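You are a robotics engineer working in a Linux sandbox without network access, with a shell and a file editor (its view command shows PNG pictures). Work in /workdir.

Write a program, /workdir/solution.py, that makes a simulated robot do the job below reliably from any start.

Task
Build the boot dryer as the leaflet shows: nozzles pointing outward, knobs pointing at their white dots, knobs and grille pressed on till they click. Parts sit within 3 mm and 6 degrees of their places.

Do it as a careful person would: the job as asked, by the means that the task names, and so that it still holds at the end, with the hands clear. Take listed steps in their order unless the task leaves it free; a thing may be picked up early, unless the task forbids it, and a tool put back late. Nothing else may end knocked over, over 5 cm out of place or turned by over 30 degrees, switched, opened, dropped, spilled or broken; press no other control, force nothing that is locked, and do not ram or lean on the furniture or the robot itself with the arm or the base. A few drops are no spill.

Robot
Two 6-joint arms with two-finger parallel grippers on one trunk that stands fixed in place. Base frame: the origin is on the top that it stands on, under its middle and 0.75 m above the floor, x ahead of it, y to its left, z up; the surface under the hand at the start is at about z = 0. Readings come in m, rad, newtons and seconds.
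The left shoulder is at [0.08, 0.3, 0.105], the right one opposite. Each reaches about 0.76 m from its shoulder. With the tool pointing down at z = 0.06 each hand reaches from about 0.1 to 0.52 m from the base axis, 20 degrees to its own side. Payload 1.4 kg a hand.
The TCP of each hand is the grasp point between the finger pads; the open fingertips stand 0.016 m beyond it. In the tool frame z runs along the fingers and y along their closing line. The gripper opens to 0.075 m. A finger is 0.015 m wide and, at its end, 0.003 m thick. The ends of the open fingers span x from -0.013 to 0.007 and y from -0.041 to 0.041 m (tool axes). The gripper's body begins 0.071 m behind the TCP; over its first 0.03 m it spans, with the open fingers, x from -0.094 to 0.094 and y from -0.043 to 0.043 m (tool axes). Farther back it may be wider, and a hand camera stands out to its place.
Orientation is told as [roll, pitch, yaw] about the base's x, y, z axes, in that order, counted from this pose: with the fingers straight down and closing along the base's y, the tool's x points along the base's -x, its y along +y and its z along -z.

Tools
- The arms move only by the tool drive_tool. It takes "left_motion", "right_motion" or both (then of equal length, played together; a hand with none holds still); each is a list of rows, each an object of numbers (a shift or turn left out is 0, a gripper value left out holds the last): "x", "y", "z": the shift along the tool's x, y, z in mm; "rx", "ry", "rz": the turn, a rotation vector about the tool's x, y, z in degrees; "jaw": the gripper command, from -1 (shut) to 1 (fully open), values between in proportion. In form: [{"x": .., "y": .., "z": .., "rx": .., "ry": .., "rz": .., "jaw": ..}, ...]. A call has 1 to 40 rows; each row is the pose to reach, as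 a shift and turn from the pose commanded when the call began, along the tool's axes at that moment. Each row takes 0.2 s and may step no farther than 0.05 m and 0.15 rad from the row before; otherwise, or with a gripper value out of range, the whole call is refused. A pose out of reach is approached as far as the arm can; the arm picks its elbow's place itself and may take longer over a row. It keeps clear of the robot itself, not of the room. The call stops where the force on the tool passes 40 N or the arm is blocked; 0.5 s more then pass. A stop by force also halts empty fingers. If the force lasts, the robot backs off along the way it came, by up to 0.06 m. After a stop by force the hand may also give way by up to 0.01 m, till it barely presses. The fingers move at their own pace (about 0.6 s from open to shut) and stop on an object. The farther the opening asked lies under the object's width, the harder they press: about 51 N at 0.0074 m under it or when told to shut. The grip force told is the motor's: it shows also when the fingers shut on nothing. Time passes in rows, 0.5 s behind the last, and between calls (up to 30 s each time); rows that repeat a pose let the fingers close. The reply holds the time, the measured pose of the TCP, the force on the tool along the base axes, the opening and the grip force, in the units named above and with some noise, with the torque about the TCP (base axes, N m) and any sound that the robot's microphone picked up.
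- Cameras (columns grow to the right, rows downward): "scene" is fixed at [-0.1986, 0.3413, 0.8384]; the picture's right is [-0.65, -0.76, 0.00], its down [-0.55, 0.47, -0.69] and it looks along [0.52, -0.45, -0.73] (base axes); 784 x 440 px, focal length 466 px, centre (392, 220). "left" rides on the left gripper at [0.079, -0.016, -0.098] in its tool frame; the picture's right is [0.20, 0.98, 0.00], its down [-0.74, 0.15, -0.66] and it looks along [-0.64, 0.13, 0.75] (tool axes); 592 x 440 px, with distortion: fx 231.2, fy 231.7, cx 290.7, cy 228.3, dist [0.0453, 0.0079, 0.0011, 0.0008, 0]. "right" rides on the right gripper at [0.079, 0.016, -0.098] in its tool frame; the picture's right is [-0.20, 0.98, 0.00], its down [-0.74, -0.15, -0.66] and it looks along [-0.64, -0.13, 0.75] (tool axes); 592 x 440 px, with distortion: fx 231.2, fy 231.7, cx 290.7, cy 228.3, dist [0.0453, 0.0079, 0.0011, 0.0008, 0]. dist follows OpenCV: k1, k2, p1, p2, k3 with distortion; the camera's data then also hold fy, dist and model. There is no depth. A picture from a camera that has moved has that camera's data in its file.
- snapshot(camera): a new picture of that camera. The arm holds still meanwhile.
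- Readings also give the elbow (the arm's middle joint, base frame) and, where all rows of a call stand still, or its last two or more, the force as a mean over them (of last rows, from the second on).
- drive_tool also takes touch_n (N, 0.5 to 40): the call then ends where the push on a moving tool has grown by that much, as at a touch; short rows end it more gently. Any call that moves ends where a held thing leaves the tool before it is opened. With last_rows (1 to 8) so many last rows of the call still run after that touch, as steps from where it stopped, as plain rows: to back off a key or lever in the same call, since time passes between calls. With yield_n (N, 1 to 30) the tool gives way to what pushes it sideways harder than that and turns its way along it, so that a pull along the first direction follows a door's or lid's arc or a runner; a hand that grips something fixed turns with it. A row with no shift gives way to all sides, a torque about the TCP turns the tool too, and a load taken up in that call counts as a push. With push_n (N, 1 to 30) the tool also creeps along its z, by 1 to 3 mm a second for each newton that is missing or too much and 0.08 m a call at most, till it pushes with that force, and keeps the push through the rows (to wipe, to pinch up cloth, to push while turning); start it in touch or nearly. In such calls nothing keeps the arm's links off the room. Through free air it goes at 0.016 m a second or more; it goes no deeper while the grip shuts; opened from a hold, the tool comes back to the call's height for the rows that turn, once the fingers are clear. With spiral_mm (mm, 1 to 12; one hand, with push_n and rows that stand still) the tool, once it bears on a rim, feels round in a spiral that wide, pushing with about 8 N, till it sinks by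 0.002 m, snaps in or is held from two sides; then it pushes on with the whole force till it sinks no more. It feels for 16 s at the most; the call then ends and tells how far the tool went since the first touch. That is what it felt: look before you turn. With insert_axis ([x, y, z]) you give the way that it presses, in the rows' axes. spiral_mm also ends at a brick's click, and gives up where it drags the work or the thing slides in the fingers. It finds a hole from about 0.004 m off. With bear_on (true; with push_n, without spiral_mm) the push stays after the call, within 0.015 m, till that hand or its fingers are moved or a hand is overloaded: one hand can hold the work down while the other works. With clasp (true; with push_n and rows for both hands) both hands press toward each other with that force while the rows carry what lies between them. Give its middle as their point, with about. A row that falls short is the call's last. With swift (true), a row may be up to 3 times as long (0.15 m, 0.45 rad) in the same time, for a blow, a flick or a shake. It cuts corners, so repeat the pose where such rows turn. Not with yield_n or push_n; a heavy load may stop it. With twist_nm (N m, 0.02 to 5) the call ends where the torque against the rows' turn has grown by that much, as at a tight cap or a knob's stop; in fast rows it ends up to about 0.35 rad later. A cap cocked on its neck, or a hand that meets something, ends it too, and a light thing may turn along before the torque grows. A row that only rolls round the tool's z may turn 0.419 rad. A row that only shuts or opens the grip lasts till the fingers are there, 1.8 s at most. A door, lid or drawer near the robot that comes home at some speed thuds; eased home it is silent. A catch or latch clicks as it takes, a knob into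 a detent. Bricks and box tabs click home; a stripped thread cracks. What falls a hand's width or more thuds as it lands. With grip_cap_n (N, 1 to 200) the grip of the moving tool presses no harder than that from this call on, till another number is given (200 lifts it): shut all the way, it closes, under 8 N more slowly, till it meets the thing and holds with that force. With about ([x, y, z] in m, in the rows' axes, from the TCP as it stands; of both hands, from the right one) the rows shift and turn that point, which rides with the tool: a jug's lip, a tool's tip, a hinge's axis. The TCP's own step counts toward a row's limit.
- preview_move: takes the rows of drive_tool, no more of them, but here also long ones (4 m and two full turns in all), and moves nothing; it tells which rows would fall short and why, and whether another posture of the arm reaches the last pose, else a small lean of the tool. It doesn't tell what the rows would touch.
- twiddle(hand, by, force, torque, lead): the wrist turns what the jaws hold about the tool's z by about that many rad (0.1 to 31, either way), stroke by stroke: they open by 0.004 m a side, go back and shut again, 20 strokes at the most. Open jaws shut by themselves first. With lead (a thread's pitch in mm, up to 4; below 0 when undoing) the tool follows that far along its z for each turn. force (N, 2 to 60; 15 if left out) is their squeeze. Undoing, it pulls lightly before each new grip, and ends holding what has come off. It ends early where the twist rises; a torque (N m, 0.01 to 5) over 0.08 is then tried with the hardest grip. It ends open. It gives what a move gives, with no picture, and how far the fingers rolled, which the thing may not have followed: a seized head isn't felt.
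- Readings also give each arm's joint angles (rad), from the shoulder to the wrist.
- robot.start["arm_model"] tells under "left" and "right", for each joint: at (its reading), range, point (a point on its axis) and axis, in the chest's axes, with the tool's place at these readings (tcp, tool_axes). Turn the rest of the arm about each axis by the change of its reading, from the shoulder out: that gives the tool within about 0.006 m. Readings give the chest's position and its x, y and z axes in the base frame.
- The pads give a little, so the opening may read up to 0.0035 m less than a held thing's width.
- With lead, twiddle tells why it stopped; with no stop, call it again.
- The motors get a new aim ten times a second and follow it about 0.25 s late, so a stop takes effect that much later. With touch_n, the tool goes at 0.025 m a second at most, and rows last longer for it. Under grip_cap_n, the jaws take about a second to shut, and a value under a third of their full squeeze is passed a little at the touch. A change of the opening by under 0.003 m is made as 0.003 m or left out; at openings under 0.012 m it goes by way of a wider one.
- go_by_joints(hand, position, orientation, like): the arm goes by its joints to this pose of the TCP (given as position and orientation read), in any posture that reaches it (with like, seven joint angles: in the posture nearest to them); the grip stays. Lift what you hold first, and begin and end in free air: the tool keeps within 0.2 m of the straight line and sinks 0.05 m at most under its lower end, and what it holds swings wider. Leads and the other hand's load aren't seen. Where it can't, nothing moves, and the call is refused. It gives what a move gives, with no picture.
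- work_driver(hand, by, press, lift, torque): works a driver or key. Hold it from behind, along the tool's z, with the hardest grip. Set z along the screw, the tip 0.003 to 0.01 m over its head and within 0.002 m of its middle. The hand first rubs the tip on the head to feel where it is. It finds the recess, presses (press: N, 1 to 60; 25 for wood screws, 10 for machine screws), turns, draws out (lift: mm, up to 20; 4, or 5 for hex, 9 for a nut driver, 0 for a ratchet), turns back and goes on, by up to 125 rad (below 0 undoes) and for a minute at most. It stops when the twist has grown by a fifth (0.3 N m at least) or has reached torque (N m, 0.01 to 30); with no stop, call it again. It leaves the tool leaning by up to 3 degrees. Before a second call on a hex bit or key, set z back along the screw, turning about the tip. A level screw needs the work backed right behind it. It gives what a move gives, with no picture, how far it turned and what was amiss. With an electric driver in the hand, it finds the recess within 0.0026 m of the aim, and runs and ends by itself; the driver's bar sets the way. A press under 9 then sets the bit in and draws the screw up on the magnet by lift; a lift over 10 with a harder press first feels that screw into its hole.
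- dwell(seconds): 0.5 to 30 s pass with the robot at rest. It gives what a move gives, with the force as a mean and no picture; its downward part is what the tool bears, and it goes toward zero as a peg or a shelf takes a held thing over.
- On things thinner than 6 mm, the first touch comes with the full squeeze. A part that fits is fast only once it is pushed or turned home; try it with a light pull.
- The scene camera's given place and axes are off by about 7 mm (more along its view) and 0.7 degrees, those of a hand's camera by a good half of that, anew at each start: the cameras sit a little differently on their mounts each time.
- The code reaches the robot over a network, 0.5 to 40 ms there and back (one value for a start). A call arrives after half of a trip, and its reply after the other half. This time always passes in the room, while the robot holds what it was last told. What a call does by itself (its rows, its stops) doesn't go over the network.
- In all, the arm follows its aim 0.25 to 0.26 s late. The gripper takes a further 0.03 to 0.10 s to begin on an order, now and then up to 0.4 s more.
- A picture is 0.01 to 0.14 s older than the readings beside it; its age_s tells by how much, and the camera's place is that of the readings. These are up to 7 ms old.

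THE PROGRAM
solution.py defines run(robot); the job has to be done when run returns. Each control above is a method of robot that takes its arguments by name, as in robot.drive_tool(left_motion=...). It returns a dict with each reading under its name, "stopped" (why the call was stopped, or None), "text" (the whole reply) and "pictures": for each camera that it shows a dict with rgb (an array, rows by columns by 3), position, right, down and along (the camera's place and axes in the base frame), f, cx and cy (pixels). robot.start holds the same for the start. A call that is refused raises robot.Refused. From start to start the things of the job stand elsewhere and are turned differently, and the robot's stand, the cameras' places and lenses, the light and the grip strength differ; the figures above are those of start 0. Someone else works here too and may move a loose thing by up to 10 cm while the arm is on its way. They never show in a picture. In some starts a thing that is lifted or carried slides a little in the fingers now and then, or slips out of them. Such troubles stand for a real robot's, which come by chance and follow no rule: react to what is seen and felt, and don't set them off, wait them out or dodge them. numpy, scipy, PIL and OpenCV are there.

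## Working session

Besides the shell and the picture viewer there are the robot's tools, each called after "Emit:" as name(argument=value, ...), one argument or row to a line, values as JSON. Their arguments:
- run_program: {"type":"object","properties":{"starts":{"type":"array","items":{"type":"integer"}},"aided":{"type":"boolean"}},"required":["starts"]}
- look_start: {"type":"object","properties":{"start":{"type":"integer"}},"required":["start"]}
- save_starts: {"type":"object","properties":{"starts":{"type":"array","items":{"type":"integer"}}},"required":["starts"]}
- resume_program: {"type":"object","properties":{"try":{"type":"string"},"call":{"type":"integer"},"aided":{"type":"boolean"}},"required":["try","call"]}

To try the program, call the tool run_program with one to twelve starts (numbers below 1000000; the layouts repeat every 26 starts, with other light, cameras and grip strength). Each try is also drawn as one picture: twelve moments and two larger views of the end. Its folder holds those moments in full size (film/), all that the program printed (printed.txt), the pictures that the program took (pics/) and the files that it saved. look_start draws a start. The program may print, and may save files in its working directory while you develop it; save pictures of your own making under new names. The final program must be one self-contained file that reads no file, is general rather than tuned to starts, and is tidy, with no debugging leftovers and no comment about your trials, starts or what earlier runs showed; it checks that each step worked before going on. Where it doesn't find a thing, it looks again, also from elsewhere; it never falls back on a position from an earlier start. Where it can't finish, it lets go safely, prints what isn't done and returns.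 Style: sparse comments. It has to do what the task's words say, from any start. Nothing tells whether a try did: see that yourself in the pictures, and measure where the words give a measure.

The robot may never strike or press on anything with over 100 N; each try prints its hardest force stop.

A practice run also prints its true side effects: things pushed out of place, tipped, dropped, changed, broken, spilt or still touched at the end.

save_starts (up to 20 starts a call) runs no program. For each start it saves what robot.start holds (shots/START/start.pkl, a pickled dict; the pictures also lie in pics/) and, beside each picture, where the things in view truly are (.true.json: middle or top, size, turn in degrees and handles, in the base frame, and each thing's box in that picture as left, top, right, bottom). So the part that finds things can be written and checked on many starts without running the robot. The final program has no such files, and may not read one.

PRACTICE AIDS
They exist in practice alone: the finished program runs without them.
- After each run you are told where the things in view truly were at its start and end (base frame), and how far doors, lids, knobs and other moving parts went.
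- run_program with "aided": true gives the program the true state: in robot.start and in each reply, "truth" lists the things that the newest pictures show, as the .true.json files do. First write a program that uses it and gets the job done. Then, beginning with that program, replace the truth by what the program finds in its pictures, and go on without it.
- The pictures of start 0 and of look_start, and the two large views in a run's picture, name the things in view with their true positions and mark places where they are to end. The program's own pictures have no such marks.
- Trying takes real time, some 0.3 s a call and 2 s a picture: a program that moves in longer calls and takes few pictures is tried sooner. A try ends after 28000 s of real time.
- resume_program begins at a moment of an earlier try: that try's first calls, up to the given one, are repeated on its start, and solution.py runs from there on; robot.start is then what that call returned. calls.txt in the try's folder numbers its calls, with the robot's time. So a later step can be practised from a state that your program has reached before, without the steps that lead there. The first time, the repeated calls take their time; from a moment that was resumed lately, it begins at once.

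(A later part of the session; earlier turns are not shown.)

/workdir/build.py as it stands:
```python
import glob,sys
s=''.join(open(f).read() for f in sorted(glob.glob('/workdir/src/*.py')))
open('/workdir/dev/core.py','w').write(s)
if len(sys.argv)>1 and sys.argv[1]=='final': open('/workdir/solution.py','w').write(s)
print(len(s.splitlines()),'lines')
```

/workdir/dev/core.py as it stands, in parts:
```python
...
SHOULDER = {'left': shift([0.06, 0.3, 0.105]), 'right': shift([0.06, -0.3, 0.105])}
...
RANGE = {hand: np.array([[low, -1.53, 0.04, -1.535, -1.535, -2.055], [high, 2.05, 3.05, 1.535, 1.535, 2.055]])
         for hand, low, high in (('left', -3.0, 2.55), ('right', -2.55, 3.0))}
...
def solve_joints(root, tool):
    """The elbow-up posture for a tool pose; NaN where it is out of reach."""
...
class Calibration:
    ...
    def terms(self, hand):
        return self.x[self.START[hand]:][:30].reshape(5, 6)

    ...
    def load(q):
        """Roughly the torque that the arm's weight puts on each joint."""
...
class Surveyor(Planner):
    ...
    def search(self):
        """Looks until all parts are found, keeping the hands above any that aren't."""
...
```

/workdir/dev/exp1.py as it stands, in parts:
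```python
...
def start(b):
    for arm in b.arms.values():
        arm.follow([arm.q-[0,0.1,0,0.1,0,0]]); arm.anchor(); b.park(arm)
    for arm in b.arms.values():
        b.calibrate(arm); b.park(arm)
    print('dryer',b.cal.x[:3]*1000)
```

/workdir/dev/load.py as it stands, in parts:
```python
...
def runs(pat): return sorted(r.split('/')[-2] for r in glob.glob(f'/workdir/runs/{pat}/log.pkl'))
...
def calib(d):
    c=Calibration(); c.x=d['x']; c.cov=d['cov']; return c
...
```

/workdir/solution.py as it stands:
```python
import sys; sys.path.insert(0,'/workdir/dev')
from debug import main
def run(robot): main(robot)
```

```bash
cd /workdir; cat src/20_vision.py; cat dev/debug.py
```

```text
# ---------------------------------------------------------------- pictures

# Log ratios of red and of blue to green, and log green, all relative to the table's wood; then their spreads.
COLOURS = {'wood': [(0, 0, -0.1), (0.035, 0.045, 0.35)],
           'black': [(-0.15, 0.27, -0.95), (0.06, 0.07, 0.35)],
           'white': [(-0.17, 0.27, 0.15), (0.045, 0.05, 0.3)],
           'blue': [(-0.5, 0.68, -0.75), (0.17, 0.13, 0.4)],
           'green': [(-0.62, -0.05, -0.3), (0.16, 0.1, 0.3)],
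           'orange': [(0.54, -0.46, -0.47), (0.08, 0.22, 0.35)],
           'brown': [(0.25, -0.06, -0.54), (0.05, 0.045, 0.3)],
           'red': [(0.8, 0.19, -0.85), (0.2, 0.08, 0.4)]}
GREYS, WARM = ('black', 'white', 'green'), ('orange', 'brown', 'red')
LABEL = {name: k for k, name in enumerate([*COLOURS, 'other', 'unseen'])}


class View:
    """A picture with its lens: `image` has heightened colours, `free` marks usable pixels, `pose` is calibrated."""

    def __init__(self, camera, picture):
        self.camera = camera
        self.rgb = picture['rgb']
        plain = self.smooth()
        self.image = 2.5 * plain - 1.5 * plain.mean(2, keepdims=True)
        self.focal = np.array([picture['f'], picture.get('fy', picture['f'])])
        self.centre = np.array([picture['cx'], picture['cy']]) - 0.5
        self.dist = np.array(picture.get('dist', np.zeros(5)), float)
        self.read = shift(picture['position'])
        axes = np.array([picture['right'], picture['down'], picture['along']]).T
        self.read[:3, :3] = Rotation.from_matrix(axes).as_matrix()
        self.pose, self.q, self.way = self.read, None, None
        self.free, self.masks = np.ones(self.rgb.shape[:2], np.uint8), {}

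    def smooth(self):
        return cv2.GaussianBlur(self.rgb.astype(np.float32), (0, 0), 0.7)

    @cached_property
    def labels(self):
        """The colour that each pixel has."""
        red, green, blue = np.moveaxis(np.log(self.smooth() + 6), 2, 0)
        tone = np.array([red - green, blue - green, green])
        wood = (np.abs(tone[0] - 0.25) < 0.15) & (np.abs(tone[1] + 0.45) < 0.25)
        tone -= np.median(tone[:, wood], 1)[:, None, None] if wood.any() else 0
        cost = [sum(((layer - m) / s) ** 2 + 2 * np.log(s) for layer, m, s in zip(tone, mean, spread))
                for mean, spread in COLOURS.values()]
        labels = np.argmin(cost + [np.zeros_like(red)], 0).astype(np.uint8)
        return np.where(self.free, labels, LABEL['unseen']).astype(np.uint8)

    def may_be(self, colour):
        """For each pixel, whether a thing of this colour could look like that."""
        if colour not in self.masks:
            family = GREYS if colour in GREYS else WARM if colour in WARM else (colour,)
            unlike = np.isin(self.labels, [LABEL[other] for other in COLOURS if other not in family])
            self.masks[colour] = (~unlike).astype(np.uint8) * 255
        return self.masks[colour]

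    def lookup(self, image, points, outside):
        """The values of an image at points in the room."""
        seen = apply(inv(self.pose), points)
        u, v = np.moveaxis(np.rint(self.pixels(seen)).astype(int), -1, 0)
        h, w = image.shape
        inside = (seen[..., 2] > 0.02) & (u >= 0) & (u < w) & (v >= 0) & (v < h)
        return np.where(inside, image[v.clip(0, h - 1), u.clip(0, w - 1)], outside)

    def pixels(self, points):
        depth = np.maximum(points[..., 2], 1e-3)
        x, y = (points[..., 0] / depth).clip(-3, 3), (points[..., 1] / depth).clip(-3, 3)
        k1, k2, p1, p2, k3 = self.dist
        r2 = x * x + y * y
        k = 1 + r2 * (k1 + r2 * (k2 + r2 * k3))
        return np.stack([x * k + 2 * p1 * x * y + p2 * (r2 + 2 * x * x),
                         y * k + p1 * (r2 + 2 * y * y) + 2 * p2 * x * y], -1) * self.focal + self.centre

    def usable(self, uv):
        h, w = self.free.shape
        u, v = np.moveaxis(np.rint(uv).astype(int), -1, 0)
        return (u > 2) & (u < w - 3) & (v > 3) & (v < h - 3) & (self.free[v.clip(0, h - 1), u.clip(0, w - 1)] > 0)

    def on_screen(self, points, normals):
        """Pixels of edge points, their normals in the picture, and pixels per metre along these."""
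        uv = self.pixels(points)
        tangent = unit(self.pixels(points + 1e-4 * np.cross(normals, unit(points))) - uv)
        across = np.c_[tangent[:, 1], -tangent[:, 0]]
        scale = ((self.pixels(points + 1e-4 * normals) - uv) * across).sum(1) / 1e-4
        return uv, across * np.sign(scale)[:, None], np.abs(scale)

    def blot(self, centres, radii):
        """Marks what these balls cover as unusable."""
        seen = apply(inv(self.pose), centres)
        for (u, v), depth, r in zip(self.pixels(seen), seen[:, 2], radii):
            if depth > 0.12:
                cv2.circle(self.free, (round(u), round(v)), round((r + 0.006) * self.focal[0] / depth), 0, -1)

    def paint(self, canvas, shape, T, value):
        """Fills the outline of a shape at pose T in the camera's frame."""
        for corners, _ in shape.solids:
            points = apply(T, corners)
            if points[:, 2].min() > 0.005:
                hull = cv2.convexHull(np.rint(self.pixels(points) * 8).astype(np.int32))
                cv2.fillConvexPoly(canvas, hull, value, shift=3)


def sample(image, uv):
    uv = uv.astype(np.float32)
    return cv2.remap(image, uv[..., 0], uv[..., 1], cv2.INTER_LINEAR, borderMode=cv2.BORDER_REPLICATE)


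def find_steps(view, uv, across, sign, reach, colour):
    """Offset and weight of the likeliest step along each short line; outlines have the colour on their inside."""
    if not len(uv):
        return np.zeros(0), np.zeros(0)
    k = np.arange(-reach - 1.5, reach + 1.6, 0.5)
    line = uv[:, None] + k[:, None] * across[:, None]
    beside = np.c_[-across[:, 1], across[:, 0]][:, None]
    profile = sum(sample(view.image, line + j * beside) for j in (-1, 0, 1)) / 3
    step, k = profile[:, 4:] - profile[:, :-4], k[2:-2]
    size = np.where(sign[:, None] == 0, np.sqrt((step ** 2).mean(2)), np.maximum(step.mean(2) * sign[:, None], 0))
    mid = size[:, 1:-1]
    peak = 1.0 * ((mid >= size[:, :-2]) & (mid > size[:, 2:]))
    if colour:
        inside = sample(view.may_be(colour), line[:, 3:-3] - 2.2 * across[:, None]) / 255
        peak *= np.where(sign[:, None] == 0, 0.2 + 0.8 * inside, 1)
    each, best = np.arange(len(uv)), (peak * mid / (mid + 12) * np.exp(-0.5 * (k[1:-1] / reach) ** 2)).argmax(1)
    a, b, c = (size[each, best + j] for j in range(3))
    offset = k[best + 1] + 0.25 * (a - c) / np.minimum(a - 2 * b + c, -1e-6)
    return offset, peak[each, best] * (b > 3) * b ** 2 / (b ** 2 + 100)


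def visible_edges(view, shape, T, blockers=()):
    eye = inv(T)[:3, 3]
    points, normals, sign, shown = shape.edges(eye)
    seen = apply(T, points)
    keep = np.flatnonzero(shown & (seen[:, 2] > 0.03) & view.usable(view.pixels(seen)))
    keep = keep[~shape.hides(eye, points[keep])]
    for other, pose in blockers:
        back = inv(pose)
        keep = keep[~other.hides(back[:3, 3], apply(back, seen[keep]), 1 * MM)]
    return seen[keep], normals[keep] @ T[:3, :3].T, sign[keep], keep


class Edges:
    """A shape's edges at pose T in the camera's frame, matched to the picture within reach pixels.

    A small twist x of the shape in the camera's frame should make `rows @ x` equal `offset`.
    """

    def __init__(self, view, shape, T, reach, blockers=()):
        points, normals, sign, self.index = visible_edges(view, shape, T, blockers)
        self.uv, across, scale = view.on_screen(points, normals)
        self.offset, self.weight = find_steps(view, self.uv, across, sign, reach, shape.colour)
        self.rows = np.c_[normals, np.cross(points, normals)] * scale[:, None]
        self.hits = (self.weight * np.exp(-0.5 * (self.offset / 0.8) ** 2)).sum()


@dataclass
class Fit:
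    pose: np.ndarray
    information: np.ndarray
    hits: float
    count: int
    surprise: float

    @property
    def share(self):
        return self.hits / (self.count + 5)

    @property
    def score(self):
        return self.hits - 0.35 * self.count - self.surprise


def fit(shape, pose, spread, sights, reaches=(6, 4, 3, 2, 2), start=np.zeros(6)):
    """Refines a pose on the edges in one or more pictures, beginning a twist away from it.

    spread is the covariance of a twist in the shape's own frame. Each sight is a view, the transform from
    the pose's frame to its camera, and the (shape, pose in that camera) pairs that may be in the way.
    """
    prior, total, pose = np.linalg.inv(spread), start, pose @ from_twist(start)
    for reach in reaches:
        found = [Edges(view, shape, T @ pose, reach, blockers) for view, T, blockers in sights]
        rows = np.concatenate([e.rows @ adjoint(T @ pose) for e, (_, T, _) in zip(found, sights)])
        offset = np.concatenate([e.offset for e in found])
        weight = np.concatenate([e.weight for e in found])
        x = np.zeros(6)
        for scale in reach / np.array([1.5, 2.5, 3.5, 4]):
            w = weight / (1 + ((offset - rows @ x) / scale) ** 2) ** 2 / max(scale, 1) ** 2
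            information = rows.T @ (rows * w[:, None])
            x = np.linalg.solve(information + prior, rows.T @ (w * offset) - prior @ total)
        pose, total = pose @ from_twist(x), total + x
    found = [Edges(view, shape, T @ pose, 2, blockers) for view, T, blockers in sights]
    hits, count = sum(e.hits for e in found), sum(len(e.offset) for e in found)
    return Fit(pose, information, hits, count, total @ prior @ total)


@lru_cache(1)
def edge_maps(view):
    """How well each pixel matches an edge of each of 16 directions: signed ones first, then either sign."""
    smooth = cv2.GaussianBlur(np.log(np.maximum(view.image.mean(2), 0) + 20), (0, 0), 1.2)
    gx, gy = cv2.Sobel(smooth, cv2.CV_32F, 1, 0) / 8, cv2.Sobel(smooth, cv2.CV_32F, 0, 1) / 8
    size = np.hypot(gx, gy) + 1e-6
    gain = size / (size + 0.02) * (view.free > 0)
    maps = []
    for dx, dy, _ in turn(2, np.arange(16) * np.pi / 8)[:, :3, 0].tolist():
        match = np.maximum((gx * dx + gy * dy) / size, 0) ** 2
        maps.append(cv2.GaussianBlur(cv2.dilate(match * match * match * gain, np.ones((3, 3))), (0, 0), 1.5))
    maps = np.pad((255 * np.array(maps)).astype(np.uint8), ((0, 0), (1, 1), (1, 1)))
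    return np.r_[maps, np.maximum(maps, np.roll(maps, 8, 0))]


def best_guesses(view, shape, T, twists, count, blockers=()):
    """Of many small twists of a shape at pose T in the camera's frame, those that fit best and differ."""
    points, normals, sign, _ = visible_edges(view, shape, T, blockers)
    if len(points) < 8:
        return twists[:1]
    some = slice(None, None, 1 + len(points) // 200)
    points, normals, sign = points[some], normals[some], sign[some]
    across = view.on_screen(points, normals)[1]
    layer = np.rint(np.arctan2(across[:, 1], across[:, 0]) * 8 / np.pi + 8 * (sign < 0)).astype(int) % 16
    moves = shift(twists[:, :3])
    moves[:, :3, :3] = Rotation.from_rotvec(twists[:, 3:]).as_matrix()
    uv = view.pixels(apply(T @ moves @ inv(T), points))
    u, v = np.moveaxis(np.rint(uv).astype(int) + 1, -1, 0)
    maps = edge_maps(view)
    score = maps[layer + 16 * (sign == 0), v.clip(0, maps.shape[1] - 1), u.clip(0, maps.shape[2] - 1)].mean(1)
    chosen = []
    for _ in range(count):
        chosen.append(score.argmax())
        score[norm(uv[:, ::8] - uv[chosen[-1], ::8]).mean(1) < 5] = -1
    return twists[chosen]


def search_fit(shape, view, T, spread, rng, blockers=()):
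    """Fits a shape near pose T in the camera's frame, from several starts where that pose is unsure."""
    starts, reaches = [np.zeros(6)], [(5, 3, 2, 2)]
    if np.sqrt(spread.diagonal()[:3].max()) * view.focal[0] / norm(T[:3, 3]) > 2:
        twists = rng.multivariate_normal(np.zeros(6), 1.5 * spread, 4000)
        starts += list(best_guesses(view, shape, T, twists, 5, blockers))
        reaches = [(8, 6, 4, 3, 2, 2), (4, 3, 2, 2)]
    return max((fit(shape, T, 4 * spread, [(view, np.eye(4), blockers)], reach, start)
                for start in starts for reach in reaches), key=lambda found: found.score)


def spread_of(position, tilt, yaw):
    return np.diag(np.r_[np.broadcast_to(position, 3), tilt, tilt, yaw] ** 2)
import sys; sys.path.insert(0,'/workdir/dev')
import core, pickle, time, traceback, re, os
from core import *
np.set_printoptions(precision=1,suppress=True,linewidth=170)
INITIAL=[]; STATES=[]; LOG=[]; MOVES=[]; T0=time.time(); OUT=[]; S=[]; EVENTS=[]
def mm(T): return (to_twist(T)/np.repeat([MM,DEG],3)).round(1)
def now(): return max(a.reply['t'] for a in S[0].arms.values()) if S else 0
def say(*a):
    OUT.append(' '.join(str(x) for x in a))
    with open('debug.txt','a') as f: f.write(OUT[-1]+'\n')
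def event(x): EVENTS.append(f'{now():.0f}:{x}'); say('!!',EVENTS[-1])
def hook(cls,name,after=None,before=None):
    raw=cls.__dict__[name] if isinstance(cls,type) else None
    f=getattr(cls,name)
    def g(*a,**k):
        if before: before(*a,**k)
        r=f(*a,**k)
        if after: after(r,*a,**k)
        return r
    setattr(cls,name,staticmethod(g) if isinstance(raw,staticmethod) else g)
LAST={'fits':[]}
hook(core,'fit',lambda r,shape,*a,**k: LAST['fits'].append(r))
hook(Surveyor,'__init__',lambda r,s,*a: S.append(s))
def _look(v,s,camera):
    v.n=len(LOG); v.notes=[]; os.makedirs('v',exist_ok=True); cv2.imwrite(f'v/{v.n}.png',np.dstack([v.rgb,v.free*255]),[cv2.IMWRITE_PNG_COMPRESSION,1])
    LOG.append(dict(camera=camera,focal=v.focal,centre=v.centre,dist=v.dist,read=v.read,pose=v.pose,q=v.q,way=v.way,gap=s.arms[camera].gap if camera in s.arms else 0,mount=s.calibration.mount(camera) if camera in s.arms else None,notes=v.notes,t=now(),used=False))
hook(Surveyor,'look',_look)
def best(): return max(LAST['fits'],key=lambda f:f.score)
def _sight0(s,v,*a,**k): LAST['fits']=[]; LAST['T']=inv(v.pose)@s.calibration.dryer
def _sight(r,s,v,*a,**k):
    if not LAST['fits']: return
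    f=best(); say('    sight',v.n,v.camera,r,mm(inv(LAST['T'])@f.pose),round(f.share,2),f.count); v.notes.append(('dryer',f.pose,'sight',f.share))
hook(Surveyor,'sight',_sight,_sight0)
def _m0(s,v,part,*a,**k): LAST['fits']=[]; LAST['P']=part.pose
def _m(r,s,v,part,*a,**k):
    f=best(); who=sys._getframe(2).f_code.co_name
    say('    measure',v.n,who,part.kind.name,'NONE' if r is None else mm(inv(LAST['P'])@r),round(f.share,2),f.count); v.notes.append((part.kind.name,f.pose if r is None else inv(v.pose)@r,who,f.share))
    if r is None and who!='review': event(f'unseen {part.kind.name} in {who} #{v.n}')
hook(Surveyor,'measure',_m,_m0)
def _h0(s,v,m,*a,**k): LAST['fits']=[]; LAST['H']=m.held
def _h(r,s,v,m,*a,**k):
    f=best(); r=f.share>0.3; d=mm(inv(LAST['H'])@m.held); say('    held',v.n,r,d,round(f.share,2),f.count); v.notes.append((m.part.kind.name,inv(LOG[v.n]['mount'])@m.held,'held',f.share))
    if not r or norm(d[:3])>3 or norm(d[3:5])>4: event(f'held {m.part.kind.name} #{v.n} {r} {d}')
hook(Builder,'measure_held',_h,_h0)
def _drive(r,arm,poses,gap=None,**o):
    p=arm.reply; MOVES.append(dict(hand=arm.hand,t=p['t'],q=arm.q.copy(),aim=poses[-1],way=arm.way.copy(),F=p[arm.hand+'_wrist_force'],M=p[arm.hand+'_ft_torque'],n=len(poses),gap=arm.gap,o=o,adrift=arm.adrift,stopped=p['stopped'],who=sys._getframe(3).f_code.co_name,tool=arm.tool))
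    if p['stopped']: event('STOP '+p['stopped'].split(':',1)[-1][:40])
    elif r: event('GUARD '+sys._getframe(5).f_code.co_name)
    extra=[l[:200] for l in p['text'].split('\n') if 'out of reach' in l or not re.match(r'(t|left|right|chest|stops so)[^:]*:',l)]
    if extra and extra!=LAST.get('extra'): say('      text',extra)
    LAST['extra']=extra
hook(Arm,'drive',_drive)
hook(Arm,'settle',lambda r,arm,tool,point,*a,**k: say('      nudge' if a[0]==0 else '      settle',r,arm.miss(tool,point)*1000,mm(inv(tool)@arm.tool)[3:]))
def _p0(arm,point,force): LAST['pt']=apply(arm.tool,point[None])[0]
hook(Arm,'press',lambda r,arm,point,force: say('      press',force,(apply(arm.tool,point[None])[0]-LAST['pt'])*1000,'z',round(apply(arm.tool,point[None])[0,2]*1000,1),'F',MOVES[-2]['F'],arm.clicked),_p0)
def _carry0(s,m):
    say(f"{now():.0f}s CARRY {m.part.kind.name} {m.hand} {'reseat' if m.part.place else 'place' if m.place else 'relay'} from {(m.part.pose[:2,3]*1000).round()} to {(m.target[:2,3]*1000).round()} yaw {heading(m.target)/DEG:.0f} tilt {np.sign(-m.grip[2,0])*(180-lean(m.grip)/DEG):.0f} w {m.hold.width*1000:.0f} score {m.score*1000:.0f} keep {s.keep_off*1000:.0f} wall {time.time()-T0:.0f}")
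hook(Builder,'carry',None,_carry0)
hook(Builder,'approach',lambda r,s,arm,m: None if r else event('replan '+m.part.kind.name))
hook(Builder,'grasp',lambda r,s,arm,m: say('    grasp gap',round((arm.gap-m.hold.width)*1000,1),'force',arm.reply[arm.hand+'_finger_force']))
def _enter(r,s,arm,m,seated):
    say('    enter',r,'miss',arm.miss(seated,m.held[:3,3])*1000)
    if not r: event('jam '+m.part.kind.name[:4])
hook(Builder,'enter',_enter)
hook(Surveyor,'search',lambda r,s: INITIAL or INITIAL.extend((p.kind.name,p.pose,False) for p in s.parts))
def _home(r,s,arm,m,seated):
    say('    home',r,'miss',arm.miss(seated,m.held[:3,3])*1000)
    if not r: event('nothome '+m.part.kind.name[:4])
hook(Builder,'push_home',_home)
def off(s,place):
    d=mm(inv(s.calibration.dryer@place.pose())@place.part.pose); d[5]=wrap((heading(place.part.pose)-heading(s.calibration.dryer)-place.yaw)/DEG,360/place.kind.turns) if place.kind.turns<36 else 0
    return d
def _insp(r,s,place,*a):
    say('    inspect',place.kind.name,off(s,place),'sound',place.sound)
    if not place.sound: event(f'off {place.kind.name[:4]} z{off(s,place)[2]:.0f} a{off(s,place)[5]:.0f}')
hook(Builder,'inspect',_insp)
hook(Calibration,'loosen',lambda *a: event('loosen'))
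hook(Surveyor,'lose',lambda r,s,part,near: event('lose '+part.kind.name+' in '+sys._getframe(2).f_code.co_name))
hook(Surveyor,'detect',lambda r,s,*a,**k: say(f'{now():.0f}s detect: missing',[k.name for k in s.missing()],'doubtful',len(r),'views',[v.n for v in s.views],[(p.kind.name,(p.pose[:3,3]*1000).round().tolist(),round(lean(p.pose)/DEG)) for p in s.parts[LAST['n']:]]),lambda s,*a,**k: (LAST.update(n=len(s.parts)),STATES.append(dict(views=[v.n for v in s.views],parts=[(p.kind.name,p.pose,p.place is not None) for p in s.parts],a=a))))
_init=Failed.__init__
def _failed(self,*a): _init(self,*a); event('F '+str(a[0])[-28:]+'@'+sys._getframe(2).f_code.co_name)
Failed.__init__=_failed
import json
CFG=json.load(open('/workdir/dev/config.json')); START=re.findall(r'start(\d+)',os.getcwd()); DROPS=list(CFG.get(START[-1] if START else '',[]))
_plain=Arm.drive; RNG=np.random.default_rng(int(START[-1]) if START else 0)
def _dropping(arm,poses,gap=None,**o):
    f=sys._getframe(3)
    if DROPS and f.f_code.co_name=='go' and f.f_locals.get('part') and f.f_locals['part'].kind.name.startswith(DROPS[0]) and len(poses)>8:
        DROPS.pop(0); k=int(RNG.integers(4,min(len(poses)-3,22))); rows=arm.rows(poses[:k+3])
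        for r in rows[arm.hand+'_motion'][k:]: r['jaw']=float(min(1,2*(arm.gap+0.012)/OPEN-1))
        arm.take(arm.robot.drive_tool(**rows)); arm.aim=poses[k+2]; event(f'DROP at {(arm.tool[:3,3]*1000).round()}'); _plain(arm,[arm.aim]*4,0); return True
    return _plain(arm,poses,gap,**o)
Arm.drive=_dropping
def save(s):
    vs=[dict(e,final=s.calibration.camera(SimpleNamespace(**e))[0]) for e in LOG]
    pickle.dump(dict(views=vs,x=s.calibration.x,cov=s.calibration.cov,leaflet=s.leaflet,bounds=getattr(s,'bounds',None),room=s.room,moves=MOVES,states=STATES,initial=INITIAL,parts=[(p.kind.name,p.pose,p.place is not None) for p in s.parts]),open('log.pkl','wb'))
def main(robot):
    if not START and CFG: DROPS.extend(list(CFG.values())[int(abs(robot.start['left_position'][0]*1e4+robot.start['right_position'][1]*1e4))%len(CFG)])
    say(os.getcwd(),DROPS)
    try: core.run(robot)
    except Exception: say(traceback.format_exc()); print(traceback.format_exc()[-500:])
    s=S[0]; print(len(LOG),'pics',round(time.time()-T0),'s;',len(EVENTS),'events:','|'.join(e for e in EVENTS if ':held' not in e)[:260])
    print('yaws',[round(float(off(s,p)[5]),1) for st in s.steps for p in st if p.part and p.kind.turns==1])
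    save(S[0])
```

```bash
cd /workdir; ls shots | head -50 | tr '\n' ' '; python3 - <<'EOF'
import pickle,glob
f=sorted(glob.glob('shots/*/start.pkl'))[0]
d=pickle.load(open(f,'rb'))
for h in ('left','right'):
    m=d['arm_model'][h]
    for k,v in m.items():
        if isinstance(v,list) and isinstance(v[0],dict):
            for j in v: print(h,j)
        else: print(h,k,v)
EOF
cat dev/t74.py; ls runs | tail -20
```

```text
0 1 10 11 12 13 14 15 16 17 18 19 2 20 21 22 23 24 25 3 4 5 6 8 9 left at [0.00681, 0.43755, 0.0, 1.33448, 1.37881, 1.55945, 0.01466]
left range [[-2.58309, 3.01942], [-1.53589, 2.05949], [0.0, 0.0], [0.03491, 3.05433], [-1.53589, 1.53589], [0.03491, 3.10669], [-2.05949, 2.05949]]
left point [[0.06, 0.3, -0.0409], [0.08, 0.2998, 0.0], [0.08, 0.2998, 0.0], [0.1918, 0.2991, 0.2392], [0.4439, 0.2974, 0.249], [0.4827, 0.2971, 0.1747], [0.4429, 0.297, 0.1397]]
left axis [[0.0, 0.0, -1.0], [0.0068, 1.0, 0.0], [0.0, 0.0, 0.0], [0.0068, 1.0, 0.0], [0.0068, 1.0, 0.0], [0.9999, -0.0068, -0.0091], [0.0092, 0.0113, 0.9999]]
left slides [False, False, False, False, False, False, False]
left tcp [0.3977, 0.2952, 0.0091]
left tool_axes [[-0.9999, -0.0079, 0.0093], [-0.008, 0.9999, -0.0112], [-0.0092, -0.0113, -0.9999]]
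right at [-1.08891, 0.38746, 0.0, 1.3926, 1.3624, 1.58074, -1.07128]
right range [[-2.58309, 3.01942], [-1.53589, 2.05949], [0.0, 0.0], [0.03491, 3.05433], [-1.53589, 1.53589], [0.03491, 3.10669], [-2.05949, 2.05949]]
right point [[0.06, -0.3, -0.0409], [0.0693, -0.3177, 0.0], [0.0693, -0.3177, 0.0], [0.1155, -0.4061, 0.2445], [0.2324, -0.6295, 0.2523], [0.2506, -0.6645, 0.1782], [0.232, -0.6296, 0.143]]
right axis [[0.0, 0.0, 1.0], [0.8861, 0.4635, 0.0], [0.0, 0.0, 0.0], [0.8861, 0.4635, 0.0], [0.8861, 0.4635, 0.0], [-0.4635, 0.8861, 0.0009], [-0.0092, -0.0038, -1.0]]
right slides [False, False, False, False, False, False, False]
right tcp [0.1868, -0.6293, 0.0124]
right tool_axes [[-0.9998, 0.0175, 0.0091], [0.0175, 0.9998, -0.004], [-0.0092, -0.0038, -1.0]]
from load import *
np.set_printoptions(precision=0)
for r in runs('028_*'):
    d=load(r); c=calib(d)
    print(r[9:],*[(h[0],c.terms(h)[1]*1000,'max q4',round(max(m['q'][3] for m in d['moves'] if m['hand']==h),2)) for h in SHOULDER])
s,d=restore('028_start125',load('028_start125')['initial'])
q=np.array([1090,876,444,1421,198,1066])*0.001
sp=s.space('right',0.054); C,R=sp.balls(s.calibration.frames('right',q))
C2,R2=s.bulk('left',np.array([-14,-707,1741,1150,-18,-11])*0.001)
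D=norm(C[:,None]-C2)-R[:,None]-R2; i,j=np.unravel_index(D.argmin(),D.shape); print(D.min()*1000,C[i]*1000,R[i],C2[j]*1000,R2[j],sp.clearance(q[None])*1000)
027_start88
027_start89
027_start91
027_start93
027_start94
028_start108
028_start110
028_start118
028_start120
028_start123
028_start124
028_start125
028_start126
028_start128
028_start129
029_start1
030_start1
030_start120
031_start1
031_start120
```

```bash
cd /workdir; grep -n "joint_room\|in_range\|RANGE" src/*.py
```

```text
src/00_head.py:123:RANGE = {hand: np.array([[low, -1.53, 0.04, -1.535, -1.535, -2.055], [high, 2.05, 3.05, 1.535, 1.535, 2.055]])
src/00_head.py:165:def joint_room(hand, q):
src/00_head.py:167:    low, high = RANGE[hand]
src/00_head.py:171:def in_range(hand, q, margin):
src/00_head.py:172:    return np.clip(q, RANGE[hand][0] + margin, RANGE[hand][1] - margin)
src/40_arm.py:42:        return in_range(self.hand, self.calibration.joints(self.hand, tool), 0.02)
src/40_arm.py:69:        pose = chain(SHOULDER[self.hand], in_range(self.hand, self.q, 0.01))[-1]
src/40_arm.py:81:        fine = densify(np.r_[[self.q + self.lead], in_range(self.hand, path, 0.004)], 0.01)
src/50_space.py:72:        lifted = np.where(np.isnan(lifted), ends, in_range(self.hand, lifted, 0.05))
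src/50_space.py:78:            inside = joint_room(self.hand, q) > min(0.04, joint_room(self.hand, ends).min() - 0.001)
src/65_scene.py:74:        room = np.min([(joint_room(hand, q) - 0.035) / 6 for q in postures], 0)
src/80_survey.py:175:        q = q[joint_room(arm.hand, q) > 0.06]
```

```bash
cd /workdir/dev; cat load.py | head -60; cat > t75.py <<'EOF'
from load import *
np.set_printoptions(precision=0,suppress=True,linewidth=200)
rows=[]
for pat in ('026_*','027_*','028_*'):
  for r in runs(pat):
    try: d=load(r); c=calib(d)
    except Exception as e: continue
    for h in SHOULDER:
        Q=np.array([m['q'] for m in d['moves'] if m['hand']==h]); o=c.terms(h)[1]
        lo,hi=RANGE[h]
        over=np.maximum((Q+o-hi).max(0),(lo-Q-o).max(0)); read=np.maximum((Q-hi).max(0),(lo-Q).max(0))
        if over.max()>-0.01: print(r,h[0],'true over',over*1000,'read over',read*1000,'off',o*1000)
EOF
python3 t75.py
```

```text
import sys; sys.path.insert(0,'/workdir/dev')
from core import *
import pickle,glob,json
np.set_printoptions(precision=1,suppress=True,linewidth=170)
def mm(T): return (to_twist(T)/np.repeat([MM,DEG],3)).round(1)
KINDS={k.name:k for k in (CEDAR,FILTER,GRILLE,HEAT_KNOB,TIMER_KNOB,CUP,TUBE,EXTENSION,BOOT,SHOE)}
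def mk(e,final=True):
    if 'rgb' not in e:
        im=cv2.imread(e['file'],-1); e=dict(e,rgb=im[...,:3].copy(),free=np.packbits(im[...,3]>0))
    R=e['read']; v=View(e['camera'],dict(rgb=e['rgb'],f=e['focal'][0],fy=e['focal'][1],cx=e['centre'][0]+.5,cy=e['centre'][1]+.5,dist=e['dist'],position=R[:3,3],right=R[:3,0],down=R[:3,1],along=R[:3,2]))
    v.pose=e['final' if final else 'pose']; v.free=np.unpackbits(e['free']).reshape(v.free.shape); v.q=e['q']; v.way=e['way']; v.gap=e['gap']; v.mount=e['mount']; v.used=e['used']; v.notes=e.get('notes',[])
    return v
class Lazy:
    def __init__(s,run,meta,final): s.run,s.meta,s.final=run,meta,final
    def __len__(s): return len(s.meta)
    def __getitem__(s,i):
        v=mk(dict(s.meta[i],file=f'/workdir/runs/{s.run}/v/{i}.png'),s.final); v.n=i; return v
def load(run,final=True):
    d=pickle.load(open(f'/workdir/runs/{run}/log.pkl','rb')); d['meta']=d['views']; d['views']=Lazy(run,d['meta'],final)
    d['dryer']=standing(*d['x'][:3]); return d
def crop(v,shape,T,size=330,label='',draw=True,gamma=0.7,pad=1.25):
    uv=v.pixels(apply(T,shape.corners)); c=(uv.min(0)+uv.max(0))/2; w=max((uv.max(0)-uv.min(0)).max()*pad,40); s=size/w
    if v.camera!='scene': s=-s
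    M=np.array([[s,0,size/2-s*c[0]],[0,s,size/2-s*c[1]]])
    im=cv2.warpAffine((255*(v.rgb[...,::-1]/255.)**gamma).astype('u1'),M,(size,size),flags=cv2.INTER_CUBIC)
    if draw:
        e=Edges(v,shape,T,2)
        for p,o,wt in zip(e.uv,e.offset,e.weight):
            q=M@np.r_[p,1]; cv2.circle(im,(int(q[0]*4),int(q[1]*4)),5,(0,255,0) if abs(o)<0.8 and wt>0.3 else (0,0,255),-1,cv2.LINE_AA,2)
    cv2.putText(im,label,(3,14),0,0.45,(0,255,255),1); return im
def sheet(ims,cols,out='/workdir/v/a.png'):
    ims=list(ims)
    while len(ims)%cols: ims.append(ims[0]*0)
    cv2.imwrite(out,np.vstack([np.hstack(ims[i:i+cols]) for i in range(0,len(ims),cols)]))
PAL=np.array([(120,170,200),(0,0,0),(255,255,255),(255,0,0),(0,200,0),(0,140,255),(40,60,130),(0,0,255),(255,0,255),(128,128,128)],'u1')
def up(v,im): return im[::-1,::-1].copy() if v.camera!='scene' else cv2.resize(im,(592,440))
NAMES={'boot nozzle':BOOT,'shoe nozzle':SHOE,'long air tube':TUBE,'short extension tube':EXTENSION,'drip cup':CUP,'cedar scent block':CEDAR,'dryer air filter':FILTER,'dryer intake grille':GRILLE}
def truth(start):
    out=[]; D=None
    for f in glob.glob(f'/workdir/shots/{start%26}/pics/*true.json'):
        for t in json.load(open(f))['things']:
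            x,y=t['centre'][:2]
            if t['name']=='boot dryer base': D=standing(x,y,(t['yaw']+90)*DEG)
            elif t['name'] in NAMES:
                k=NAMES[t['name']]; T=standing(x,y,t['yaw']*DEG)@shift([{SHOE:-0.0105,BOOT:-0.014}.get(k,0),0,0])
                if not any(norm(T[:2,3]-o[1][:2,3])<0.01 for o in out): out.append((k,T))
    return D,out
def runs(pat): return sorted(r.split('/')[-2] for r in glob.glob(f'/workdir/runs/{pat}/log.pkl'))
def startof(r): return int(r.split('start')[1])
def calib(d):
    c=Calibration(); c.x=d['x']; c.cov=d['cov']; return c
def offline(r,cls=None):
    d=load(r); st=pickle.load(open(f'/workdir/shots/{startof(r)%26}/start.pkl','rb'))
    s=(cls or Surveyor)(SimpleNamespace(start=st)); s.calibration.x=d['x']; s.calibration.cov=d['cov']; s.leaflet=d['leaflet']; s.bounds=d['bounds']; s.room=d['room']; s.room.pop('unknown',0)
    s.views=[v for v in d['views'] if v.used]
    for a in s.arms.values(): a.q=PARKED.copy()
    return s,d
def restore(r,parts=None):
    s,d=offline(r,Builder); s.parts=[]
    for name,P,placed in parts or d['parts']:
027_start78 l true over [-1559.  -819.  -625.    26.  -771.  -165.] read over [-1553.  -815.  -619.   -12.  -800.  -162.] off [ 7.  4.  6. 38. 29.  2.]
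027_start81 r true over [-1610.  -825. -1066.    -8.  -928.  -342.] read over [-1606.  -815. -1056.   -79.  -917.  -297.] off [ -4.   9. -10.  71.  11.  45.]
027_start86 r true over [-1088.  -765.  -466.    36.  -100.  -118.] read over [-1079.  -762.  -473.   -16.  -117.  -106.] off [ 9.  3. -7. 52. 16. 11.]
027_start88 l true over [-1467.  -805. -1240.    -6.  -854.  -500.] read over [-1468.  -813. -1236.   -47.  -871.  -555.] off [ -1.  -8.   4.  41.  17. -54.]
027_start91 l true over [-1178.  -827.  -713.     6.  -897.  -278.] read over [-1170.  -814.  -726.   -54.  -878.  -287.] off [  9.  13.  13.  60.  19. -10.]
027_start91 r true over [-950. -714. -508.   40. -865. -177.] read over [-953. -716. -517.  -21. -829. -213.] off [ -3.  -2.  10.  60. -36. -36.]
027_start93 r true over [-1560.  -797. -1225.    18.  -932.  -484.] read over [-1564.  -817. -1221.   -54.  -960.  -498.] off [  4. -20.  25.  72.  56. -31.]
028_start108 l true over [-1311.  -570.  -535.   -14.  -801.    -8.] read over [-1309.  -570.  -523.   -12.  -792.   -14.] off [  2.   0. -12.  -2.  -9.  22.]
028_start110 r true over [-1494.  -695.  -477.     1.  -793.  -157.] read over [-1488.  -689.  -470.    -9.  -813.  -160.] off [ -6.   6.  -8.  10. -20.  -5.]
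028_start118 l true over [-1589.  -750.  -448.    -9.  -359.  -116.] read over [-1582.  -747.  -455.   -48.  -372.  -156.] off [ 7.  4. -7. 39. 13. 41.]
028_start120 r true over [-1172.  -715.  -404.   -52.  -411.    76.] read over [-1172.  -718.  -411.    -4.  -392.   -18.] off [ -0.  -3.  -7. -48. -19.  94.]
028_start124 l true over [-1319.  -812.  -378.     9.  -738.  -206.] read over [-1317.  -810.  -379.   -12.  -726.  -242.] off [ 3.  3. -1. 22. 12. 70.]
028_start125 r true over [-864. -512. -401.   63. -506. -174.] read over [-867. -505. -404.  -41. -484. -184.] off [ -2.   7.  -4. 104. -23.  11.]
028_start128 l true over [-1406.  -814.  -455.   -26.   -40.     9.] read over [-1393.  -812.  -446.   -10.   -80.   -23.] off [ 13.   2.  -9. -16.  40.  32.]
028_start128 r true over [-823. -652. -186.   -3. -718.  -63.] read over [-807. -640. -189.   -7. -765. -135.] off [ 16.  12.   3.   5.  46. -73.]
028_start129 l true over [-1309.  -736.  -478.     3.  -587.  -260.] read over [-1315.  -741.  -473.   -29.  -618.  -249.] off [ -6.  -5.  -6.  32. -31. -11.]
```

```bash
cd /workdir/dev; grep -n "held up" ../runs/028_start125/debug.txt; cat > t76.py <<'EOF'
from load import *
np.set_printoptions(precision=0,suppress=True,linewidth=200)
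d=load('028_start125'); c=calib(d)
import re
t=[float(re.search(r'!! (\d+):',l).group(1)) for l in open('/workdir/runs/028_start125/debug.txt') if 'held up' in l][0]
for m in d['moves']:
    if t-22<m['t']<t+8: print(round(m['t'],1),m['hand'][0],m['who'],m['n'],m['q']*1000,(solve_joints(SHOULDER[m['hand']],m['aim'])-m['q'])*1000,m['F'],m['M'])
print('--- top q4')
for m in sorted([m for m in d['moves'] if m['hand']=='right'],key=lambda m:-m['q'][3])[:8]: print(round(m['t'],1),m['hand'][0],m['who'],m['n'],m['q']*1000,(solve_joints(SHOULDER[m['hand']],m['aim'])-m['q'])*1000,m['F'],m['M'])
EOF
python3 t76.py
```

```text
57:!! 241:F the arm was held up@approach
220.0 l command 8 [-994.  703. 1046. 1012.  186.  350.] [  4. -19.  18. -23.  -1.  -8.] [2.1, -2.4, 0.6] [0.03, 0.02, -0.02]
221.5 l command 5 [-999.  704. 1081.  977.  185.  359.] [ -1. -20.  29. -33.  -0.   5.] [1.8, -2.5, 2.7] [0.03, 0.05, 0.0]
224.3 l command 11 [-1001.   705.  1087.   974.   181.   359.] [ -1.  44.  27.  48. -13.  -0.] [0.6, 0.6, 7.4] [-0.19, -0.11, 0.01]
225.8 l command 5 [-998.  701. 1088.  972.  183.  357.] [-3.  4. -1.  2. -2.  2.] [-1.0, 1.0, 0.0] [-0.01, -0.01, 0.02]
226.7 l jaws 2 [-998.  700. 1092.  970.  185.  358.] [-3.  5. -5.  3. -4.  1.] [1.5, -2.4, 1.2] [-0.03, 0.02, 0.04]
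229.0 l command 9 [-988.  688.  928. 1167.  185.  367.] [  8. -12. -23.  21.   8.  13.] [-0.5, 0.6, -1.8] [-0.02, -0.01, 0.03]
234.3 l command 18 [ -14. -707. 1741. 1150.  -18.  -11.] [21. -8. 23. -4.  6. -1.] [-0.2, -1.3, 1.5] [-0.01, -0.01, -0.04]
238.7 r command 19 [1090.  876.  444. 1421.  198. 1066.] [  7.   5.  14. 110.  11.  13.] [-1.5, -3.3, -2.9] [0.25, -0.14, 0.0]
240.6 r command 3 [1089.  876.  486. 1436.  197. 1067.] [  1. -26.   0.  95.   0.   1.] [3.0, 3.6, 0.4] [0.2, -0.07, -0.02]
243.5 r command 4 [1088.  821.  581. 1444.  150.  719.] [ -1. -43.  41.  41. -10. -17.] [1.0, 3.3, 0.6] [0.12, -0.1, -0.02]
244.6 r jaws 2 [1088.  816.  595. 1445.  149.  710.] [ -1. -37.  26.  40. -10.  -8.] [2.0, 4.4, 1.8] [0.12, -0.06, -0.03]
248.0 r command 11 [1091.  756. 1008. 1117.  153.  718.] [  1. -23.  12. -11.  -1.   7.] [2.4, 4.1, 0.4] [-0.01, 0.01, -0.02]
--- top q4
46.0 r command 8 [ 367. -700. 1846. 1494.  -21. -183.] [-21.   2. -17.   8.   9.  -5.] [-1.1, 0.8, -2.6] [0.02, -0.04, 0.03]
47.5 r command 3 [ 720. -844. 1958. 1491.  183.  291.] [  1.  -3.  11. -13.   9.  -7.] [-1.2, 0.7, 1.3] [0.01, 0.05, -0.02]
849.4 r command 8 [ 415.   35. 1166. 1487.  231.  514.] [  7.  13. -10.   9.  10.  10.] [-2.1, -1.5, -3.3] [0.03, -0.03, 0.04]
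833.7 r command 17 [ 383.   93. 1080. 1487.  223.  490.] [ 13. -23. -19.  15.  16.  13.] [0.8, -0.9, -2.0] [0.06, 0.0, 0.01]
1133.6 r command 19 [ 933.  -40. 1443. 1482. 1051. 1377.] [ 8. 11.  5. 10. 21. 22.] [1.0, 0.4, 1.5] [-0.01, 0.05, 0.01]
762.0 r command 2 [ 372.  133. 1101. 1477.  175.  511.] [  2.  12. -13.  25.  -0.   1.] [-3.1, -0.4, -1.7] [0.05, -0.09, 0.03]
38.1 r command 14 [  214.   -49.  1606.  1477.  -131. -1264.] [-10.  13. -17.  13. -12. -15.] [-2.3, -0.4, -0.8] [-0.02, -0.01, -0.02]
594.3 r command 3 [ 327.  153. 1209. 1471.   45.  138.] [  4.  15. -13.  31.   2.   0.] [-2.7, -0.2, -2.2] [-0.01, -0.05, -0.03]
```

```bash
cd /workdir; python3 build.py; cp -r src /tmp/src_backup_ctx10; df -h /workdir | tail -1; du -sh runs; cat dev/config.json
```

```text
2384 lines
/dev/vda        252G  7.7G   74G  10% /
5.8G	runs
{}
```

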